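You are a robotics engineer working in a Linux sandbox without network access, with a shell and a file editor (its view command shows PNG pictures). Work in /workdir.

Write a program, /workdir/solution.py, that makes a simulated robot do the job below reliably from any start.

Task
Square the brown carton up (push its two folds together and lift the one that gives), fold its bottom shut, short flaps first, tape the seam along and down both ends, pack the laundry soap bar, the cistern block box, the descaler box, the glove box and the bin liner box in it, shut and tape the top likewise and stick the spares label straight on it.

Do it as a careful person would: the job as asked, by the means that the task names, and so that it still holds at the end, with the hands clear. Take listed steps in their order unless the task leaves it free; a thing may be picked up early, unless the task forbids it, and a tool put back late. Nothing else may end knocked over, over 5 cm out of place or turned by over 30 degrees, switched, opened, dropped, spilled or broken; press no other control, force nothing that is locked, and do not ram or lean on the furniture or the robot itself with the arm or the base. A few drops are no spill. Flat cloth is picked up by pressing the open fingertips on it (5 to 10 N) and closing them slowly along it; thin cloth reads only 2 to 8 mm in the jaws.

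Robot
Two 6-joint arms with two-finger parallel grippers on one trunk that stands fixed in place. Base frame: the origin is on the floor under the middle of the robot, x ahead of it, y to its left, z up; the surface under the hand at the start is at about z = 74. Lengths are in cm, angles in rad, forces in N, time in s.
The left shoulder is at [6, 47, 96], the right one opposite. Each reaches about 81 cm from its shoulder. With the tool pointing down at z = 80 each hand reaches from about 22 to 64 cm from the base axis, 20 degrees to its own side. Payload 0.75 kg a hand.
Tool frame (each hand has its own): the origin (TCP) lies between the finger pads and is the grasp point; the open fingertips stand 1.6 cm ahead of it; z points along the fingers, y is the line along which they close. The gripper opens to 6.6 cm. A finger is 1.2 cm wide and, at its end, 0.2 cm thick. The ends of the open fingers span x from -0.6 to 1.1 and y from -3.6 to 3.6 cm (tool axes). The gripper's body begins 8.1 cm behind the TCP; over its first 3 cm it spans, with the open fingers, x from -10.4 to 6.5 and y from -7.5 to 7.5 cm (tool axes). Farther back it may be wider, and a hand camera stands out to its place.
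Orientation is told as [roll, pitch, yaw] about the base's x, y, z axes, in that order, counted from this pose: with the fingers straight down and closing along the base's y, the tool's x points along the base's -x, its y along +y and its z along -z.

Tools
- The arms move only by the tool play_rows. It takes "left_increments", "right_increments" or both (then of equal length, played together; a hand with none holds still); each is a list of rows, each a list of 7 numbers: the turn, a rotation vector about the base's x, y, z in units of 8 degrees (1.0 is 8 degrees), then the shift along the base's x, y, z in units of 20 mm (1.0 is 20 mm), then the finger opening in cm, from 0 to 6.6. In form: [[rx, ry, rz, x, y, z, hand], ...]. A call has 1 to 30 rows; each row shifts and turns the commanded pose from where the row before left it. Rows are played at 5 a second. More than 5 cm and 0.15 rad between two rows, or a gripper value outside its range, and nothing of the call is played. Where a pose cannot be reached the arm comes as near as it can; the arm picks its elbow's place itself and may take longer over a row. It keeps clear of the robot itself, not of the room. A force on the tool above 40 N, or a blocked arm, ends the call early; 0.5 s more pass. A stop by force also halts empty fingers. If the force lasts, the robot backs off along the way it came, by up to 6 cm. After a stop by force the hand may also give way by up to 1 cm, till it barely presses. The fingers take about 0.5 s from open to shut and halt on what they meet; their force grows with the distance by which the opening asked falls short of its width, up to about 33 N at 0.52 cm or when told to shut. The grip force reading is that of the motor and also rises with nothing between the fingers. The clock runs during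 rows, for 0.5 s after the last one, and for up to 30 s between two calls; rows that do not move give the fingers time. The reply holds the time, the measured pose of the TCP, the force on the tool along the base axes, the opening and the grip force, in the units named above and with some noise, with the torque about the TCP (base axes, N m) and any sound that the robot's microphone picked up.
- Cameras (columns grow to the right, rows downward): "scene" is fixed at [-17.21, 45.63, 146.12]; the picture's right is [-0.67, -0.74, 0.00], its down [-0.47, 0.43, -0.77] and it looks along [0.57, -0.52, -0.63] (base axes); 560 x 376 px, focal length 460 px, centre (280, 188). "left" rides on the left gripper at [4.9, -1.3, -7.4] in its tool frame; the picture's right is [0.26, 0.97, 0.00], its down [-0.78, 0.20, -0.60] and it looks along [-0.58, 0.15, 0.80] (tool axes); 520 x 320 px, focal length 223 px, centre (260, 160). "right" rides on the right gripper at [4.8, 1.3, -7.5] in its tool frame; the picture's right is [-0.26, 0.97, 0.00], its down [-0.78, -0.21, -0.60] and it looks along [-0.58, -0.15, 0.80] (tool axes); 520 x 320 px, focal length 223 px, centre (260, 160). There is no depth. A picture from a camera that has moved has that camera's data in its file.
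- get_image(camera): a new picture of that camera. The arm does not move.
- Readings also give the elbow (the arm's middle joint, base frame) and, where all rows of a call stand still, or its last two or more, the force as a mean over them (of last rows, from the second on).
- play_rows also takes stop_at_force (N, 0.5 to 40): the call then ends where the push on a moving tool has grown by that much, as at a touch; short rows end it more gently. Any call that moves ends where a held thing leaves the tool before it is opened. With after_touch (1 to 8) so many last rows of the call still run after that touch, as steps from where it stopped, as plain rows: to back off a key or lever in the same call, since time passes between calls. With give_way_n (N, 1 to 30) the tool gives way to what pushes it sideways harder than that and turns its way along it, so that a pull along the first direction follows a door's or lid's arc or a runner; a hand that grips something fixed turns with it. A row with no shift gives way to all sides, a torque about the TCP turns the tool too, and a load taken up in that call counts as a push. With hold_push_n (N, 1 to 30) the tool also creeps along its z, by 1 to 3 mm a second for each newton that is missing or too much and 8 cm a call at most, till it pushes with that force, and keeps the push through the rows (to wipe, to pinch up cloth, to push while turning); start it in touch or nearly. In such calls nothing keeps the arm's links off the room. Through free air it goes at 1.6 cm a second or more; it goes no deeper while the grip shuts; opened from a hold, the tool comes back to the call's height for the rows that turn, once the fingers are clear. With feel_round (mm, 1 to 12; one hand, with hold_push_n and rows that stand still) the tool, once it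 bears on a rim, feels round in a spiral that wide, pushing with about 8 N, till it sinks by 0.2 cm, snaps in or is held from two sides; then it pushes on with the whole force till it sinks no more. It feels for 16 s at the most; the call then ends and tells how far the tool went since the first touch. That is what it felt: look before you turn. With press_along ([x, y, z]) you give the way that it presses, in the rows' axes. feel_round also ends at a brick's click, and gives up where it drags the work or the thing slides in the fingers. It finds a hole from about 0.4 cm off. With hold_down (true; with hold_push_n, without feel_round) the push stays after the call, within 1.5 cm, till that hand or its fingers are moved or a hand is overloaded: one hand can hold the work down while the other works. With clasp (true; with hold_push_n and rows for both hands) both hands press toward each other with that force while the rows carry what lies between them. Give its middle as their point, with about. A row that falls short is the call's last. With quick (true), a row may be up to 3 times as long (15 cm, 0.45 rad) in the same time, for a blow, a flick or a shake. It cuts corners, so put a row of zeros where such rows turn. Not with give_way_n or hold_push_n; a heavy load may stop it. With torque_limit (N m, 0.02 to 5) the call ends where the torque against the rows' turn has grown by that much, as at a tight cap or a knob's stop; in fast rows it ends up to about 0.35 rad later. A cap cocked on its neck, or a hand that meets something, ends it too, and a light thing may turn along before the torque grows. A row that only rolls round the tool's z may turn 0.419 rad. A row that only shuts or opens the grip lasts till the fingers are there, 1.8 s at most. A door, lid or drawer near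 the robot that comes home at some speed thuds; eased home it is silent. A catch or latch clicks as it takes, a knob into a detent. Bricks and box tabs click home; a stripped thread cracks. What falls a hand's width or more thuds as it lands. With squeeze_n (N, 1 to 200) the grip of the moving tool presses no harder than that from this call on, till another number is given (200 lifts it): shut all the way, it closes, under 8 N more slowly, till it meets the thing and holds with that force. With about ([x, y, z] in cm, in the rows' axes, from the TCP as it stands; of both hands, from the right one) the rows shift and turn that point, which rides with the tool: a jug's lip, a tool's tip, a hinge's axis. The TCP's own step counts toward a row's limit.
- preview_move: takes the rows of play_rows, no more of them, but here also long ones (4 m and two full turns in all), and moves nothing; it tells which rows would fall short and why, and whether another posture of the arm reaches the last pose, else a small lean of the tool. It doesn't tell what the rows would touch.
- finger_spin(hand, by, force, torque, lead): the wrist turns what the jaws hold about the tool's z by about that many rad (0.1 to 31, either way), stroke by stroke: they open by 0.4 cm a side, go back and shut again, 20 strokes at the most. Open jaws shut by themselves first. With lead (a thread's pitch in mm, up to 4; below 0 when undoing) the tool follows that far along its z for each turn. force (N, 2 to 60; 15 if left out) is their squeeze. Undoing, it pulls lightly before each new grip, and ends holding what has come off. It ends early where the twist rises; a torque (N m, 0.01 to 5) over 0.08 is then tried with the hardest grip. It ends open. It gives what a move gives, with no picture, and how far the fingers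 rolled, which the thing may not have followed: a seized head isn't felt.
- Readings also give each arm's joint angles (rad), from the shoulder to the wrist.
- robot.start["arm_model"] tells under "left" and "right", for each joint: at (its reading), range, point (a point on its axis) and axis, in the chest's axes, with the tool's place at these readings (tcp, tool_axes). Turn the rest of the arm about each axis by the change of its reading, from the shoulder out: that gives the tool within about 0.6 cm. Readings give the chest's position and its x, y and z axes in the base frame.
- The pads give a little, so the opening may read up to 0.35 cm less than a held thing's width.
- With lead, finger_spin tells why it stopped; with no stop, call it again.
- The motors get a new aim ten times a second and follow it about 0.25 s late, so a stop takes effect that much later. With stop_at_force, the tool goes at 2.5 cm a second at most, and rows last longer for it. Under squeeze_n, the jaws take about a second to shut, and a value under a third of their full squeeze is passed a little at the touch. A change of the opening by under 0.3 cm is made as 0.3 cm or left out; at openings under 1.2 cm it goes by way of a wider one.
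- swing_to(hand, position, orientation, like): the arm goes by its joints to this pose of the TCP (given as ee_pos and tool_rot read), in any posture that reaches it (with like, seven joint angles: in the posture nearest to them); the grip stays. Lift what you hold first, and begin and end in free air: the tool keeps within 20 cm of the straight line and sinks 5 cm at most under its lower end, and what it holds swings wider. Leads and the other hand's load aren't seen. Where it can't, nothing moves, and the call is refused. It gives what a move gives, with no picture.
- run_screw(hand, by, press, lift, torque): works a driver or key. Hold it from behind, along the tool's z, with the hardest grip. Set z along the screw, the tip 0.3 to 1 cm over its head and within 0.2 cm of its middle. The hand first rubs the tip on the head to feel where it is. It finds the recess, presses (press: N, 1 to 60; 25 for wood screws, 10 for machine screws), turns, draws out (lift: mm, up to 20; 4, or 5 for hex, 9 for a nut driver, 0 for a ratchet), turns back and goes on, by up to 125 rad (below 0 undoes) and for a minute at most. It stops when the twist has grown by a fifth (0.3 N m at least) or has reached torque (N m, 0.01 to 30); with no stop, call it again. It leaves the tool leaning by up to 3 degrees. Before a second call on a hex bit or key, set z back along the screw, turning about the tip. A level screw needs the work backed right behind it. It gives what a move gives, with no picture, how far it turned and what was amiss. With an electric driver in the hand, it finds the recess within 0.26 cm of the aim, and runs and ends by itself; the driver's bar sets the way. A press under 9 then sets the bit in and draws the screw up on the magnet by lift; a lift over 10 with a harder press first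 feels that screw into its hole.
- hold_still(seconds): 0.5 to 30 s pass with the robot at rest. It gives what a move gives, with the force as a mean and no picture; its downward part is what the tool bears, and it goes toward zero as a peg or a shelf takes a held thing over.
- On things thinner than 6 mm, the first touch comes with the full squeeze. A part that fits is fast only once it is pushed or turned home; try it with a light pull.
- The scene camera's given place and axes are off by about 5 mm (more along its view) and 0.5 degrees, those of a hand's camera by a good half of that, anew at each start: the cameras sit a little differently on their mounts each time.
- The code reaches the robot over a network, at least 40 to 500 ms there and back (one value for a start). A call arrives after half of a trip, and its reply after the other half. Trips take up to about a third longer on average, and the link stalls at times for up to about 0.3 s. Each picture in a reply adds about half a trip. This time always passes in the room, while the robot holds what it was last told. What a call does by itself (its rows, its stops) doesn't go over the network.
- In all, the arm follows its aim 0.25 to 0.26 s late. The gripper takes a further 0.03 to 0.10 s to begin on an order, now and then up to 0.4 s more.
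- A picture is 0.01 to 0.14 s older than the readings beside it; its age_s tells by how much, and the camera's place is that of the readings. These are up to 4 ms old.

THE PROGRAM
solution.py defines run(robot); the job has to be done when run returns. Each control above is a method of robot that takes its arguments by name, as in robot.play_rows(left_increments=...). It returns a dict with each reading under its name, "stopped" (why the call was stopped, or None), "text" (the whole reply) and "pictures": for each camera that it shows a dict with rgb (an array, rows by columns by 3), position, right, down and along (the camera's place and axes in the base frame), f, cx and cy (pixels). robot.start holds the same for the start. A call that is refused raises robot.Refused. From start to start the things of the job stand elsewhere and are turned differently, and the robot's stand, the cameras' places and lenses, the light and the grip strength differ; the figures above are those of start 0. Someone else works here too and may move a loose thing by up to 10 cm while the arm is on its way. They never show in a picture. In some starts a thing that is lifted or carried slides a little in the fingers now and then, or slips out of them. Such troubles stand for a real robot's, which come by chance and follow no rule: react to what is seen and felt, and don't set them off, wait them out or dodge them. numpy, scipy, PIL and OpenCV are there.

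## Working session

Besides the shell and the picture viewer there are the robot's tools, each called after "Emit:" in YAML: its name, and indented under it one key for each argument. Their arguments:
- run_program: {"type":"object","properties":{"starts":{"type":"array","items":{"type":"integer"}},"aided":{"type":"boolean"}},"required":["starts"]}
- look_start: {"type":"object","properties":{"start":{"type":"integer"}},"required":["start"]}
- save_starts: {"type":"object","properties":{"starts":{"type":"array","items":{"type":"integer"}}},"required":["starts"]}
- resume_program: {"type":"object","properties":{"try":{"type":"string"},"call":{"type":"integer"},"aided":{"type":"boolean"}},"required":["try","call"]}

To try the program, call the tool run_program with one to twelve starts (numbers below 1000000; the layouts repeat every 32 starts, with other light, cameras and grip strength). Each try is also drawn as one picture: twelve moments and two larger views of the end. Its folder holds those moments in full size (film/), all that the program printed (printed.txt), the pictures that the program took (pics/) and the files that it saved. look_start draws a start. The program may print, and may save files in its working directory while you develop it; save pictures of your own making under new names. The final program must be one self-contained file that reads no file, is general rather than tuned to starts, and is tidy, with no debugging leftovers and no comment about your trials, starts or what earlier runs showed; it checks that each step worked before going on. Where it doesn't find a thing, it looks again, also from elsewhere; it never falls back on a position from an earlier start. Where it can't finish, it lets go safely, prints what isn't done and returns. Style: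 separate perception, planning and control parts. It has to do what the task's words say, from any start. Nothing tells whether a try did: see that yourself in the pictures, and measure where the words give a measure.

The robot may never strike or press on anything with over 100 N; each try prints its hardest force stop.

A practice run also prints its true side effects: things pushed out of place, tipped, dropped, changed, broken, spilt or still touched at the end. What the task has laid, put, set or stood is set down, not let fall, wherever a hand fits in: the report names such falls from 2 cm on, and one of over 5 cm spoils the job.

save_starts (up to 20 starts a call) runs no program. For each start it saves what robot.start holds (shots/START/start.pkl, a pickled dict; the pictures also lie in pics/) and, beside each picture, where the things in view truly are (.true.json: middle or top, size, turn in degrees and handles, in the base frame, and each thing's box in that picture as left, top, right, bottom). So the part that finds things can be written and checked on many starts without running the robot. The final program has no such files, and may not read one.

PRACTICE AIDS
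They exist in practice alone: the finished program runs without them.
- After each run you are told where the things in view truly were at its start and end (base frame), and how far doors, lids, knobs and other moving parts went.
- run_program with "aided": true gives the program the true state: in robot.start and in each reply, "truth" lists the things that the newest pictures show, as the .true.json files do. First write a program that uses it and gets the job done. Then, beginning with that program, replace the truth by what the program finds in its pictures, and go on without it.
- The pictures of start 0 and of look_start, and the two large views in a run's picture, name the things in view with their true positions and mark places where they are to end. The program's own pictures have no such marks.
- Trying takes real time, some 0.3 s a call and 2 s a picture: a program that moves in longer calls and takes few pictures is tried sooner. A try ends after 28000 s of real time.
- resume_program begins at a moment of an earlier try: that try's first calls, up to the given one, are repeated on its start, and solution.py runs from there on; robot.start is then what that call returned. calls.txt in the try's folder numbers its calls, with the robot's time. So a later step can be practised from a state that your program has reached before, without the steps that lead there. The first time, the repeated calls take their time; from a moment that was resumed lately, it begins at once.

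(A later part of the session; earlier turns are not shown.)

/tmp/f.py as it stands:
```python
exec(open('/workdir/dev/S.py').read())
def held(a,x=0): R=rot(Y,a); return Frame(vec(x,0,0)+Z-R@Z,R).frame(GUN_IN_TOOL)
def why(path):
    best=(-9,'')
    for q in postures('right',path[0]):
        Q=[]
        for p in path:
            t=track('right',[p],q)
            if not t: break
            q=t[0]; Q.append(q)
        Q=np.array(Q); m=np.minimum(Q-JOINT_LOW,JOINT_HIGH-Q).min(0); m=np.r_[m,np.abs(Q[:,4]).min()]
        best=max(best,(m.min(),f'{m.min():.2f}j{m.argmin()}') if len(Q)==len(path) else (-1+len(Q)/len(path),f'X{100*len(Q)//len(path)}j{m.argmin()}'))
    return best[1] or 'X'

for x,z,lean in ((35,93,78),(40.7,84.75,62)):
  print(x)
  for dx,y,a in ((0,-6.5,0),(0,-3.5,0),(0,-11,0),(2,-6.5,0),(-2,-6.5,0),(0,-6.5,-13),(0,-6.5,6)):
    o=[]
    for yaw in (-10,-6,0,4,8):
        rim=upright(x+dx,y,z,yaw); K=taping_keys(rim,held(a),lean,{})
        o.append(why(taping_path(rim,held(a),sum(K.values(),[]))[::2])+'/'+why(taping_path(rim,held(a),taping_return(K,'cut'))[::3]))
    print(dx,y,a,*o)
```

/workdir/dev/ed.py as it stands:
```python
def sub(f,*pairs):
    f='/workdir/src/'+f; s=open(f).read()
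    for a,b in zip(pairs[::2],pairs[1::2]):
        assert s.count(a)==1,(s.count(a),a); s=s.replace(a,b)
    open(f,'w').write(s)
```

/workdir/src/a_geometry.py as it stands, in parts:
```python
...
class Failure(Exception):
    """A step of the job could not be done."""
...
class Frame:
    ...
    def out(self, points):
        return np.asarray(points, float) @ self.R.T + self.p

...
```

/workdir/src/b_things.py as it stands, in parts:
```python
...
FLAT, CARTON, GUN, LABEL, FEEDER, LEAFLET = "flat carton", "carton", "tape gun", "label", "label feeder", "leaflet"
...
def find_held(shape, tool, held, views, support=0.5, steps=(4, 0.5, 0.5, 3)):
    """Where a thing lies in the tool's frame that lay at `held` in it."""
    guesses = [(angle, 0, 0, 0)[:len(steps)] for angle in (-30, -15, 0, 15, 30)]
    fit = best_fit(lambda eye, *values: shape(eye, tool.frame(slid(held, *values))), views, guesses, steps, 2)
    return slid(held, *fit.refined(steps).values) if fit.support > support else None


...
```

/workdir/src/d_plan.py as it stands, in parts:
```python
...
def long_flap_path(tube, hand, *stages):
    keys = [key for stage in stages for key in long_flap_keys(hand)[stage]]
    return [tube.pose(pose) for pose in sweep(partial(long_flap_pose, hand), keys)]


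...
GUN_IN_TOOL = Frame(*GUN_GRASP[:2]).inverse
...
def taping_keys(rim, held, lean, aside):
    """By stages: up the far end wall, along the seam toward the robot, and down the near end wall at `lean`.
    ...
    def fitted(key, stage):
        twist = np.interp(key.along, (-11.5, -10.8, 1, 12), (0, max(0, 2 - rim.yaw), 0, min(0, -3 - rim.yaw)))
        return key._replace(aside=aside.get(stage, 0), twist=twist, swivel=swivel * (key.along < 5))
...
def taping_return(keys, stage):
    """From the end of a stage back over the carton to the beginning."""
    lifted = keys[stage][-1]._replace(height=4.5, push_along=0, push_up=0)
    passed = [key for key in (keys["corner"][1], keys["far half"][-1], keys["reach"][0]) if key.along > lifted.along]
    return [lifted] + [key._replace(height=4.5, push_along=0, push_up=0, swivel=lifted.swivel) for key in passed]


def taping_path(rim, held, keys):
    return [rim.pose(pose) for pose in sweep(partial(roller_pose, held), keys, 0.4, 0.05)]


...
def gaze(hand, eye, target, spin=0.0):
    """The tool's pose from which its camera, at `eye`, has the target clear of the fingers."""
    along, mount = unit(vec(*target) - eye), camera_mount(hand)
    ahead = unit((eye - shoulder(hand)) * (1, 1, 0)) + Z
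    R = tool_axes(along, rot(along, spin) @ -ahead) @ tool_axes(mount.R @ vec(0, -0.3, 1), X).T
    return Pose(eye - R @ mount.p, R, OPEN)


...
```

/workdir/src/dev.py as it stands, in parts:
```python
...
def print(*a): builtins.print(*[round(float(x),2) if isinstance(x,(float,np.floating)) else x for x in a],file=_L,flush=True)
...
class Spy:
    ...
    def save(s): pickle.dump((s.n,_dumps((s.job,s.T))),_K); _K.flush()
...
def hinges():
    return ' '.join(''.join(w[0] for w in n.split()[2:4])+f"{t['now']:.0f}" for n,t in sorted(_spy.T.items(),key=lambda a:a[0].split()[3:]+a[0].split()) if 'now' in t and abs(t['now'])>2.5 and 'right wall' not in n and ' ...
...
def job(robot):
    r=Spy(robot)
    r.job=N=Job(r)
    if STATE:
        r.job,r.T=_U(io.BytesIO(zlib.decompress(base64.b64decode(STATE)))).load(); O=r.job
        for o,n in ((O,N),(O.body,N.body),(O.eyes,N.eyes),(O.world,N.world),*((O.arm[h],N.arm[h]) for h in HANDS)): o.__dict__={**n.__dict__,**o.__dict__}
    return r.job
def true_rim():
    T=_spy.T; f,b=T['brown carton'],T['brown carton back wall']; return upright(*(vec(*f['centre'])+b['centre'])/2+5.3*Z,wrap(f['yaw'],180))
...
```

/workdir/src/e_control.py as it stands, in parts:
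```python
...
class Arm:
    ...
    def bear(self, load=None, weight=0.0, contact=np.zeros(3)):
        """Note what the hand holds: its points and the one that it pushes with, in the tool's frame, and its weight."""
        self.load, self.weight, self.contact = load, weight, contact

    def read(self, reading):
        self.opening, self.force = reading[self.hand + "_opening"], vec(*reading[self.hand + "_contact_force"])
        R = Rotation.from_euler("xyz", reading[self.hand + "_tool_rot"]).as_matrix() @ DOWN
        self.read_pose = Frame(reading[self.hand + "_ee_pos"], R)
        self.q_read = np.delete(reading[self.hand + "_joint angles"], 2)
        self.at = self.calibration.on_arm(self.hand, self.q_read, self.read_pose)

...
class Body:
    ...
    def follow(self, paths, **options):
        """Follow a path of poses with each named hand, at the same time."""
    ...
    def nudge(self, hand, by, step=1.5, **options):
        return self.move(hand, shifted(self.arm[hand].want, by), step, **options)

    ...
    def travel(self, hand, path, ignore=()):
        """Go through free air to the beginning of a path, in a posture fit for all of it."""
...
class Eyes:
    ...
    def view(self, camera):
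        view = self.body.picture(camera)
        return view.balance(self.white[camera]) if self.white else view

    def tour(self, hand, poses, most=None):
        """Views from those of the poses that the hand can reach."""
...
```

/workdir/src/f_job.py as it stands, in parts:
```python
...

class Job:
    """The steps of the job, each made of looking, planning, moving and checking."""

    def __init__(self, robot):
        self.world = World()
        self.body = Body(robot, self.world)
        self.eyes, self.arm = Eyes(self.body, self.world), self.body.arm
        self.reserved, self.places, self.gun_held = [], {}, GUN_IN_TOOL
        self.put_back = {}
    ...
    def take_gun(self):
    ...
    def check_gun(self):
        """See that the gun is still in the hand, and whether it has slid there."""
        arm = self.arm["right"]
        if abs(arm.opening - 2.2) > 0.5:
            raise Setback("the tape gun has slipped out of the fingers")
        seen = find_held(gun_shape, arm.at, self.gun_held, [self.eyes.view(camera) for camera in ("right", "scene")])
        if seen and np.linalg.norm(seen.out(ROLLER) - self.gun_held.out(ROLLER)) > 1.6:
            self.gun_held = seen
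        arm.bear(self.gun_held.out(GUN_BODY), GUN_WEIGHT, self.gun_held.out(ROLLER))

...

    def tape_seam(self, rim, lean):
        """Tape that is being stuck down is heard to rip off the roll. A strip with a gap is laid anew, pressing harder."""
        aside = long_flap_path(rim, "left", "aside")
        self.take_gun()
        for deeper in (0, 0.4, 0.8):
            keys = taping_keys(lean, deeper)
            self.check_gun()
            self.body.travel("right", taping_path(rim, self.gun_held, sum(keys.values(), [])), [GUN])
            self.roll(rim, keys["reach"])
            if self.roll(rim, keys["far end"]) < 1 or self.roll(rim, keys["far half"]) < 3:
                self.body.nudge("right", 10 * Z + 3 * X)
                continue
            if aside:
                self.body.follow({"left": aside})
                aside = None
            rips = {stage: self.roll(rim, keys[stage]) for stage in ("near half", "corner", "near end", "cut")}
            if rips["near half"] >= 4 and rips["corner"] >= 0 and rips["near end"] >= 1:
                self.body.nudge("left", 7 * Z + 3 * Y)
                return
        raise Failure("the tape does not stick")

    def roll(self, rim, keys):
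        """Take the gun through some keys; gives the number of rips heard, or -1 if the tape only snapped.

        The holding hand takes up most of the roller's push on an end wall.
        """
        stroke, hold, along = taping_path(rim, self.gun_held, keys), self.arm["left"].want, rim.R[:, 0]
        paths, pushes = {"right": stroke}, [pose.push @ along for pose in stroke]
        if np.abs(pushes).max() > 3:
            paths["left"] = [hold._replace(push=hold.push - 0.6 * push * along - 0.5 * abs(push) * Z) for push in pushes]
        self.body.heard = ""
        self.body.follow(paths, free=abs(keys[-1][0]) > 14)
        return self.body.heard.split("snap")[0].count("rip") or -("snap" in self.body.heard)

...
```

```bash
cd /workdir && export OMP_NUM_THREADS=1; python3 - <<'E'
s=open('src/d_plan.py').read()
a=s.index('    lifted = keys[stage][-1]'); b=s.index('def taping_path')
s=s[:a]+'''    last = keys[stage][-1]
    passed = [key for key in (*keys["corner"][2:0:-1], keys["near half"][1], keys["reach"][0]) if key.along > last.along]
    return [key._replace(height=max(4, key.height), push_along=0, push_up=0, swivel=last.swivel) for key in (last, *passed)]


'''+s[b:]
open('src/d_plan.py','w').write(s)
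s=open('src/f_job.py').read()
a=s.index('    def tape_seam'); b=s.index('    def roll(')
s=s[:a]+'''    def tape_seam(self, rim, lean):
        """A strip with a gap is laid anew, with the roller a little to one side where the gap was."""
        self.take_gun()
        self.check_gun()
        misses, step_aside = dict.fromkeys(LEAST_RIPS, 0), [long_flap_path(rim, "left", "aside")]

        def keys():
            return taping_keys(rim, self.gun_held, lean, {stage: (0, -0.9, 0.9)[n % 3] for stage, n in misses.items()})
        self.body.travel("right", taping_path(rim, self.gun_held, sum(keys().values(), [])), [GUN])
        while max(misses.values()) < 5:
            self.check_gun()
            for stage, stroke in keys().items():
                if stage == "near half" and step_aside:
                    self.body.follow({"left": step_aside.pop()})
                if self.roll(rim, stroke) < LEAST_RIPS.get(stage, -1):
                    break
            else:
                self.body.nudge("left", 7 * Z + 3 * Y)
                return
            self.roll(rim, taping_return(keys(), stage))
            misses[stage] += 1
        raise Failure("the tape does not stick")

'''+s[b:]
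s=s.replace('''class Job:''','''# Tape that is being stuck down is heard to rip off the roll, once in about 2.5 cm.
LEAST_RIPS = {"far end": 2, "far half": 3, "near half": 4, "corner": 0, "near end": 1}


class Job:''')
a=s.index('        seen = find_held(gun_shape'); b=s.index('        arm.bear(self.gun_held.out')
s=s[:a]+'''        views, steps = [self.eyes.view(camera) for camera in ("right", "scene")], (4, 0.5, 0.5, 3)[:3 + (arm.opening > 2.26)]
        self.gun_held = find_held(gun_shape, arm.at, GUN_IN_TOOL, views, 0.5, steps) or self.gun_held
'''+s[b:]
open('src/f_job.py','w').write(s)
E
PYTHONPATH=dev python3 -c "
from ed import sub
sub('b_things.py','support=0.5, steps=(4, 0.5, 0.5, 3)','support, steps=(4, 0.5, 0.5)'); sub('f_job.py','0.3, (4, 0.5, 0.5))','0.3)')"
python3 /tmp/f.py | head -8
dev/b 114_start38 219 <<'E'
def look(s,rim):
    for e,t in (((-22,6,9),(-12,0,-2)),((0,12,19),(0,0,0))): print(len(s.eyes.tour('left',[gaze('left',rim.out(e),rim.out(t),sp) for sp in (0,60,-60)],1)))
def run(robot):
    J=s=job(robot); s.check_gun(); rim=true_rim(); rim.p+=.2*Z; keys=taping_keys(rim,s.gun_held,78,{})
    def go(K): s.roll(rim,K)
    go(keys['reach'][1:]); go(keys['far end']); K=keys['far half']
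    go(K[:4]+[K[4]._replace(along=8)]); k=K[4]._replace(height=2.5,push_up=0); go([k._replace(along=8),k._replace(along=1.5)]); go([k._replace(along=1.5),K[5]])
    s.body.follow({'left':long_flap_path(rim,'left','aside')})
    go(keys['near half']); go(keys['corner']); print(J.arm['right'].opening); K=keys['near end']; go(K[:3]+[K[2]._replace(height=-1.2),K[1]])
    go([K[1]]+keys['cut'][1:]); go(taping_return(keys,'cut')); s.body.nudge('left',7*Z+3*Y); print(hinges()); _spy.save(); print(_spy.n); look(s,rim)
E
```

```text
35
0 -6.5 0 0.21j6/X38j6 0.22j6/0.14j6 0.24j6/0.16j6 0.28j6/0.21j6 0.24j2/0.29j6
0 -3.5 0 0.20j6/X38j6 0.21j6/0.13j6 0.24j6/0.16j6 0.28j6/0.21j6 0.34j2/0.29j6
0 -11 0 0.20j6/X36j6 0.21j6/X34j6 0.23j6/0.14j6 0.18j2/0.18j6 0.09j2/0.19j2
2 -6.5 0 0.24j6/0.16j6 0.25j6/0.17j6 0.29j6/0.21j6 0.32j2/0.26j6 0.23j2/0.32j2
-2 -6.5 0 0.18j6/X38j6 0.18j6/X38j6 0.20j6/0.11j6 0.23j6/0.15j6 0.26j2/0.22j6
0 -6.5 -13 0.21j6/X38j6 0.22j6/0.14j6 0.24j6/0.16j6 0.28j6/0.21j6 0.24j2/0.29j6
0 -6.5 6 0.21j6/X38j6 0.22j6/0.14j6 0.24j6/0.16j6 0.28j6/0.21j6 0.24j2/0.29j6
```

Emit:
resume_program:
  try: "114_start38"
  call: 219
  aided: true

```text
start 38: the program ran to its end; ended at 658 s after 10 calls; force stops 0; side effects: sp carton front bottom is still touched; sp gun is still touched; picture: runs/119_start38/film.png
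truly, at the start (base frame, cm): brown carton middle [43.5, -2.5, 74.2], turned -90.0 degrees; laundry soap bar middle [35.0, 15.5, 75.7], turned -2.0 degrees; brown carton inside top [38.8, -2.5, 82.8], turned -90.0 degrees; cistern block box middle [28.3, 35.7, 75.5], turned 93.0 degrees; descaler box middle [39.8, 39.2, 75.8], turned 147.0 degrees; glove box middle [35.0, -37.8, 75.9], turned 1.0 degrees; bin liner box middle [55.1, -39.1, 76.0], turned -2.0 degrees; spares label middle [52.0, 23.0, 81.5], turned -90.0 degrees; label feeder middle [54.6, 23.0, 77.7], turned -90.0 degrees; brown carton left bottom flap middle [34.3, 1.0, 74.9], turned to 0.0 degrees (shut 90.0, open 0.0); brown carton back bottom flap middle [33.9, -19.5, 75.2], turned to 0.0 degrees (shut 90.0, open 0.0); brown carton left wall middle [43.5, 1.0, 74.9], turned to 2.0 degrees (shut 90.0, open 0.0); brown carton right bottom flap middle [34.3, -23.0, 74.5], turned to -0.0 degrees (shut 90.0, open 0.0); brown carton back wall middle [43.5, -19.5, 75.2], turned to 178.0 degrees (shut 90.0, open 0.0); brown carton front bottom flap middle [33.9, -2.5, 74.2], turned to 0.0 degrees (shut 90.0, open 0.0); brown carton left top flap middle [52.7, 1.0, 74.9], turned to 0.0 degrees (shut 90.0, open 0.0)
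truly, at the end (base frame, cm): laundry soap bar middle [35.0, 15.5, 75.7], turned -2.0 degrees; brown carton inside top [34.5, -4.9, 92.6], turned 172.0 degrees; cistern block box middle [28.3, 35.7, 75.5], turned 93.0 degrees; descaler box middle [39.8, 39.2, 75.8], turned 147.0 degrees; glove box middle [35.0, -37.8, 75.9], turned 1.0 degrees; bin liner box middle [55.8, -63.9, 76.0], turned -18.0 degrees; spares label middle [52.0, 23.0, 81.5], turned -90.0 degrees; brown carton right bottom flap middle [26.5, -3.8, 92.8], turned to 90.0 degrees (shut 90.0, open 0.0); red tape gun middle [25.7, -3.7, 109.4], turned -8.0 degrees; brown carton front bottom flap middle [35.1, -0.5, 93.2], turned to 90.3 degrees (shut 90.0, open 0.0); brown carton right wall middle [22.2, -3.1, 87.9], turned to 88.6 degrees (shut 90.0, open 0.0); brown carton back bottom flap middle [33.4, -9.1, 93.2], turned to 90.2 degrees (shut 90.0, open 0.0); brown carton right top flap middle [22.2, -3.1, 78.7], turned to -0.0 degrees (shut 90.0, open 0.0); brown carton back wall middle [32.8, -13.4, 87.9], turned to 91.4 degrees (shut 90.0, open 0.0); brown carton back top flap middle [32.8, -13.5, 78.3], turned to -1.1 degrees (shut 90.0, open 0.0); label feeder middle [54.6, 23.0, 77.7], turned -90.0 degrees
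truly, parts that move: brown carton left bottom flap turns from 90 (shut) to 0 (open) degrees: 0 at the start, 0 to 0 on the way, 0 at the end; brown carton back bottom flap turns from 90 (shut) to 0 (open) degrees: 0 at the start, 0 to 90.3 on the way, 90.2 at the end; brown carton left wall turns from 90 (shut) to 0 (open) degrees: 2 at the start, 2 to 2 on the way, 2 at the end; brown carton right bottom flap turns from 90 (shut) to 0 (open) degrees: -0 at the start, -0 to 90 on the way, 90 at the end; brown carton back wall turns from 90 (shut) to 0 (open) degrees: 178 at the start, 91.4 to 178 on the way, 91.4 at the end; brown carton front bottom flap turns from 90 (shut) to 0 (open) degrees: 0 at the start, 0 to 90.3 on the way, 90.3 at the end; brown carton left top flap turns from 90 (shut) to 0 (open) degrees: 0 at the start, 0 to 0 on the way, 0 at the end; brown carton right wall turns from 90 (shut) to 0 (open) degrees: 88.6 at the start, 88.6 to 88.6 on the way, 88.6 at the end
```

```bash
cd /workdir && dev/l | grep .; dev/v 2 .8 -2:
```

```text
/workdir/runs/119_start38 229 658.3 s play_rows
   h 221 (([0.2, 0. , 0.2]), 0)
   r 222 14.8 0  [14.8  0.1 -4. ] [14.1 -0.  -3.8]
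   r 223 13.5 2  [13.3  0.3  1. ] [12.9  0.   0.9]
   r 224 8 1  [7.8 0.1 1.6] [7.5 0.1 1.4]
   r 225 1.5 0  [0.7 0.4 2.9] [0.3 0.1 2.9]
   r 226 1 -1 snap [0.6 0.1 1.5] [0.1 0.  1.6]
   r 229 -10.4 6  [-10.9  -0.2   1.5] [-11.2   0.6   1.4]
EXC Failure('the right arm cannot follow its path') [('run', 2316), ('go', 2312), ('g', 2251), ('roll', 2115), ('follow', 1568)]
/workdir/runs/119_start38 2
```

View /workdir/v/a.png

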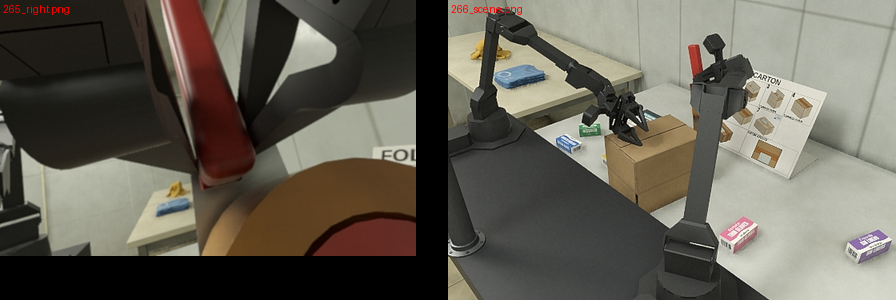

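```bash
cd /workdir && export OMP_NUM_THREADS=1; PYTHONPATH=dev python3 - <<'E'
from ed import sub
sub('f_job.py','''        return self.body.heard.split("snap")[0].count("rip") or -("snap" in self.body.heard)''',
'''        return -1 if "snap" in self.body.heard and keys[-1].height > -3 else self.body.heard.split("snap")[0].count("rip")''',
'or -1 if the tape only snapped.','or -1 if the tape snapped before its end.','abs(keys[-1][0]) > 14','abs(keys[-1].along) > 14')
sub('d_plan.py','max(0, 2 - rim.yaw)','max(0, 3 - rim.yaw)','key._replace(height=max(4, key.height),','key._replace(height=max(3.5, key.height), twist=1.5 * key.twist,',
' push_along=0, push_up=0, swivel=last.swivel) for key in (last, *passed)]',' push_along=0, push_up=0, swivel=last.swivel)\n            for key in (last, *passed)]')
E
python3 /tmp/f.py | head -6
dev/b 113_start38 188 <<'E'
def look(s,rim):
    for e,t in (((-22,6,9),(-12,0,-2)),((0,12,19),(0,0,0))): print(len(s.eyes.tour('left',[gaze('left',rim.out(e),rim.out(t),sp) for sp in (0,60,-60)],1)))
def run(robot):
    J=s=job(robot); s.take_gun(); s.check_gun(); rim=true_rim(); rim.p+=.2*Z; keys=taping_keys(rim,s.gun_held,78,{})
    s.body.travel("right", taping_path(rim, s.gun_held, sum(keys.values(), [])), [GUN]); s.check_gun(); keys=taping_keys(rim,s.gun_held,78,{})
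    def go(K): s.roll(rim,K)
    go(keys['reach']); go(keys['far end']); K=keys['far half']
    go(K[:4]+[K[4]._replace(along=8)]); k=K[4]._replace(height=2.5,push_up=0); go([k._replace(along=8),k._replace(along=4)]); go([k._replace(along=4),K[5]._replace(along=3.5),K[5]])
    s.body.follow({'left':long_flap_path(rim,'left','aside')})
    go(keys['near half']); go(keys['corner']); print(J.arm['right'].opening); K=keys['near end']; go(K[:3]+[K[2]._replace(height=-1.2),K[1]])
    go([K[1]]+keys['cut'][1:]); go(taping_return(keys,'cut')); s.body.nudge('left',7*Z+3*Y); print(hinges()); _spy.save(); print(_spy.n); look(s,rim)
E
```

```text
35
0 -6.5 0 0.22j6/0.20j6 0.23j6/0.20j6 0.25j6/0.20j6 0.28j6/0.22j6 0.24j2/0.30j6
0 -3.5 0 0.21j6/0.20j6 0.22j6/0.20j6 0.25j6/0.20j6 0.28j6/0.22j6 0.34j2/0.30j6
0 -11 0 0.21j6/0.19j6 0.21j6/0.18j6 0.24j6/0.18j6 0.18j2/0.20j6 0.09j2/0.18j2
2 -6.5 0 0.25j6/0.24j6 0.26j6/0.24j6 0.30j6/0.25j6 0.32j2/0.28j6 0.23j2/0.31j2
-2 -6.5 0 0.19j6/0.18j6 0.19j6/0.17j6 0.21j6/0.16j6 0.23j6/0.17j6 0.26j2/0.24j6
```

Emit:
resume_program:
  try: "113_start38"
  call: 188
  aided: true

```text
start 38: the program ran to its end; ended at 730 s after 56 calls; force stops 0; side effects: sp gun is still touched; picture: runs/120_start38/film.png
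truly, at the start (base frame, cm): brown carton middle [43.5, -2.5, 74.2], turned -90.0 degrees; laundry soap bar middle [35.0, 15.5, 75.7], turned -2.0 degrees; brown carton inside top [38.8, -2.5, 82.8], turned -90.0 degrees; cistern block box middle [28.3, 35.7, 75.5], turned 93.0 degrees; descaler box middle [39.8, 39.2, 75.8], turned 147.0 degrees; glove box middle [35.0, -37.8, 75.9], turned 1.0 degrees; bin liner box middle [55.1, -39.1, 76.0], turned -2.0 degrees; spares label middle [52.0, 23.0, 81.5], turned -90.0 degrees; label feeder middle [54.6, 23.0, 77.7], turned -90.0 degrees; brown carton left bottom flap middle [34.3, 1.0, 74.9], turned to 0.0 degrees (shut 90.0, open 0.0); brown carton back bottom flap middle [33.9, -19.5, 75.2], turned to 0.0 degrees (shut 90.0, open 0.0); brown carton left wall middle [43.5, 1.0, 74.9], turned to 2.0 degrees (shut 90.0, open 0.0); brown carton right bottom flap middle [34.3, -23.0, 74.5], turned to -0.0 degrees (shut 90.0, open 0.0); brown carton back wall middle [43.5, -19.5, 75.2], turned to 178.0 degrees (shut 90.0, open 0.0); brown carton front bottom flap middle [33.9, -2.5, 74.2], turned to 0.0 degrees (shut 90.0, open 0.0); brown carton left top flap middle [52.7, 1.0, 74.9], turned to 0.0 degrees (shut 90.0, open 0.0)
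truly, at the end (base frame, cm): brown carton middle [35.8, 3.9, 87.9], turned 175.0 degrees; laundry soap bar middle [35.0, 15.5, 75.7], turned -2.0 degrees; brown carton inside top [35.0, -4.8, 92.6], turned 175.0 degrees; cistern block box middle [28.3, 35.7, 75.5], turned 93.0 degrees; descaler box middle [39.8, 39.2, 75.8], turned 147.0 degrees; glove box middle [35.0, -37.8, 75.9], turned 1.0 degrees; bin liner box middle [55.8, -63.9, 76.0], turned -18.0 degrees; spares label middle [52.0, 23.0, 81.5], turned -90.0 degrees; red tape gun middle [52.8, -7.1, 112.2], turned 6.0 degrees; brown carton front bottom flap middle [35.4, -0.4, 93.2], turned to 90.3 degrees (shut 90.0, open 0.0); brown carton right bottom flap middle [26.9, -4.1, 92.8], turned to 90.0 degrees (shut 90.0, open 0.0); brown carton back bottom flap middle [34.2, -9.1, 93.2], turned to 90.1 degrees (shut 90.0, open 0.0); brown carton left bottom flap middle [42.6, -5.4, 92.8], turned to 90.0 degrees (shut 90.0, open 0.0); brown carton right wall middle [22.6, -3.6, 87.9], turned to 88.6 degrees (shut 90.0, open 0.0); brown carton left wall middle [46.9, -5.9, 87.9], turned to 88.6 degrees (shut 90.0, open 0.0); brown carton back wall middle [33.8, -13.4, 87.9], turned to 91.4 degrees (shut 90.0, open 0.0)
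truly, parts that move: brown carton left bottom flap turns from 90 (shut) to 0 (open) degrees: 0 at the start, 0 to 90 on the way, 90 at the end; brown carton back bottom flap turns from 90 (shut) to 0 (open) degrees: 0 at the start, 0 to 90.3 on the way, 90.1 at the end; brown carton left wall turns from 90 (shut) to 0 (open) degrees: 2 at the start, 2 to 88.6 on the way, 88.6 at the end; brown carton right bottom flap turns from 90 (shut) to 0 (open) degrees: -0 at the start, -0 to 90 on the way, 90 at the end; brown carton back wall turns from 90 (shut) to 0 (open) degrees: 178 at the start, 91.3 to 178 on the way, 91.4 at the end; brown carton front bottom flap turns from 90 (shut) to 0 (open) degrees: 0 at the start, 0 to 90.3 on the way, 90.3 at the end; brown carton left top flap turns from 90 (shut) to 0 (open) degrees: 0 at the start, 0 to 0 on the way, 0 at the end; brown carton right wall turns from 90 (shut) to 0 (open) degrees: 88.6 at the start, 88.6 to 88.7 on the way, 88.6 at the end
```

```bash
cd /workdir && dev/l | grep .; dev/v 2 .8 -2:
```

```text
/workdir/runs/120_start38 244 729.4 s get_image
188 take_gun
193 turn_gun 14
   h 215 (([-0.2,  0. ,  0.1]), 1)
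   h 218 (([-0.2,  0. ,  0.1]), -1)
   r 219 14.8 0  [14.9 -0.1 -4.1] [14.4 -0.3 -3.9]
   r 220 13.5 3  [13.5 -0.2 -0.2] [13.5  0.1 -0.6]
   r 221 8 2  [7.5 0.2 1.6] [6.8 0.3 1.5]
   r 222 4 0  [3.2 0.2 1.9] [2.5 0.6 1.9]
   r 223 1 2  [0.5 0.4 1.6] [-0.4  0.5  1.5]
   r 226 -10.4 5  [-10.7   0.4   1.6] [-11.3   1.3   1.5]
   r 229 -14.3 0  [-14.2   0.4  -0.5] [-14.2  -0.2  -0.7]
2.17
   r 230 -13.5 1  [-13.4   0.1  -1.5] [-13.7  -0.4  -1.8]
   r 232 -18 -1 snap [-18.1   0.2   8.6] [-18.    0.3   8.2]
   r 237 16 0  [16.1  0.4  4.9] [15.2  0.5  4.2]
B lw88
238
1
1
/workdir/runs/120_start38 2
```

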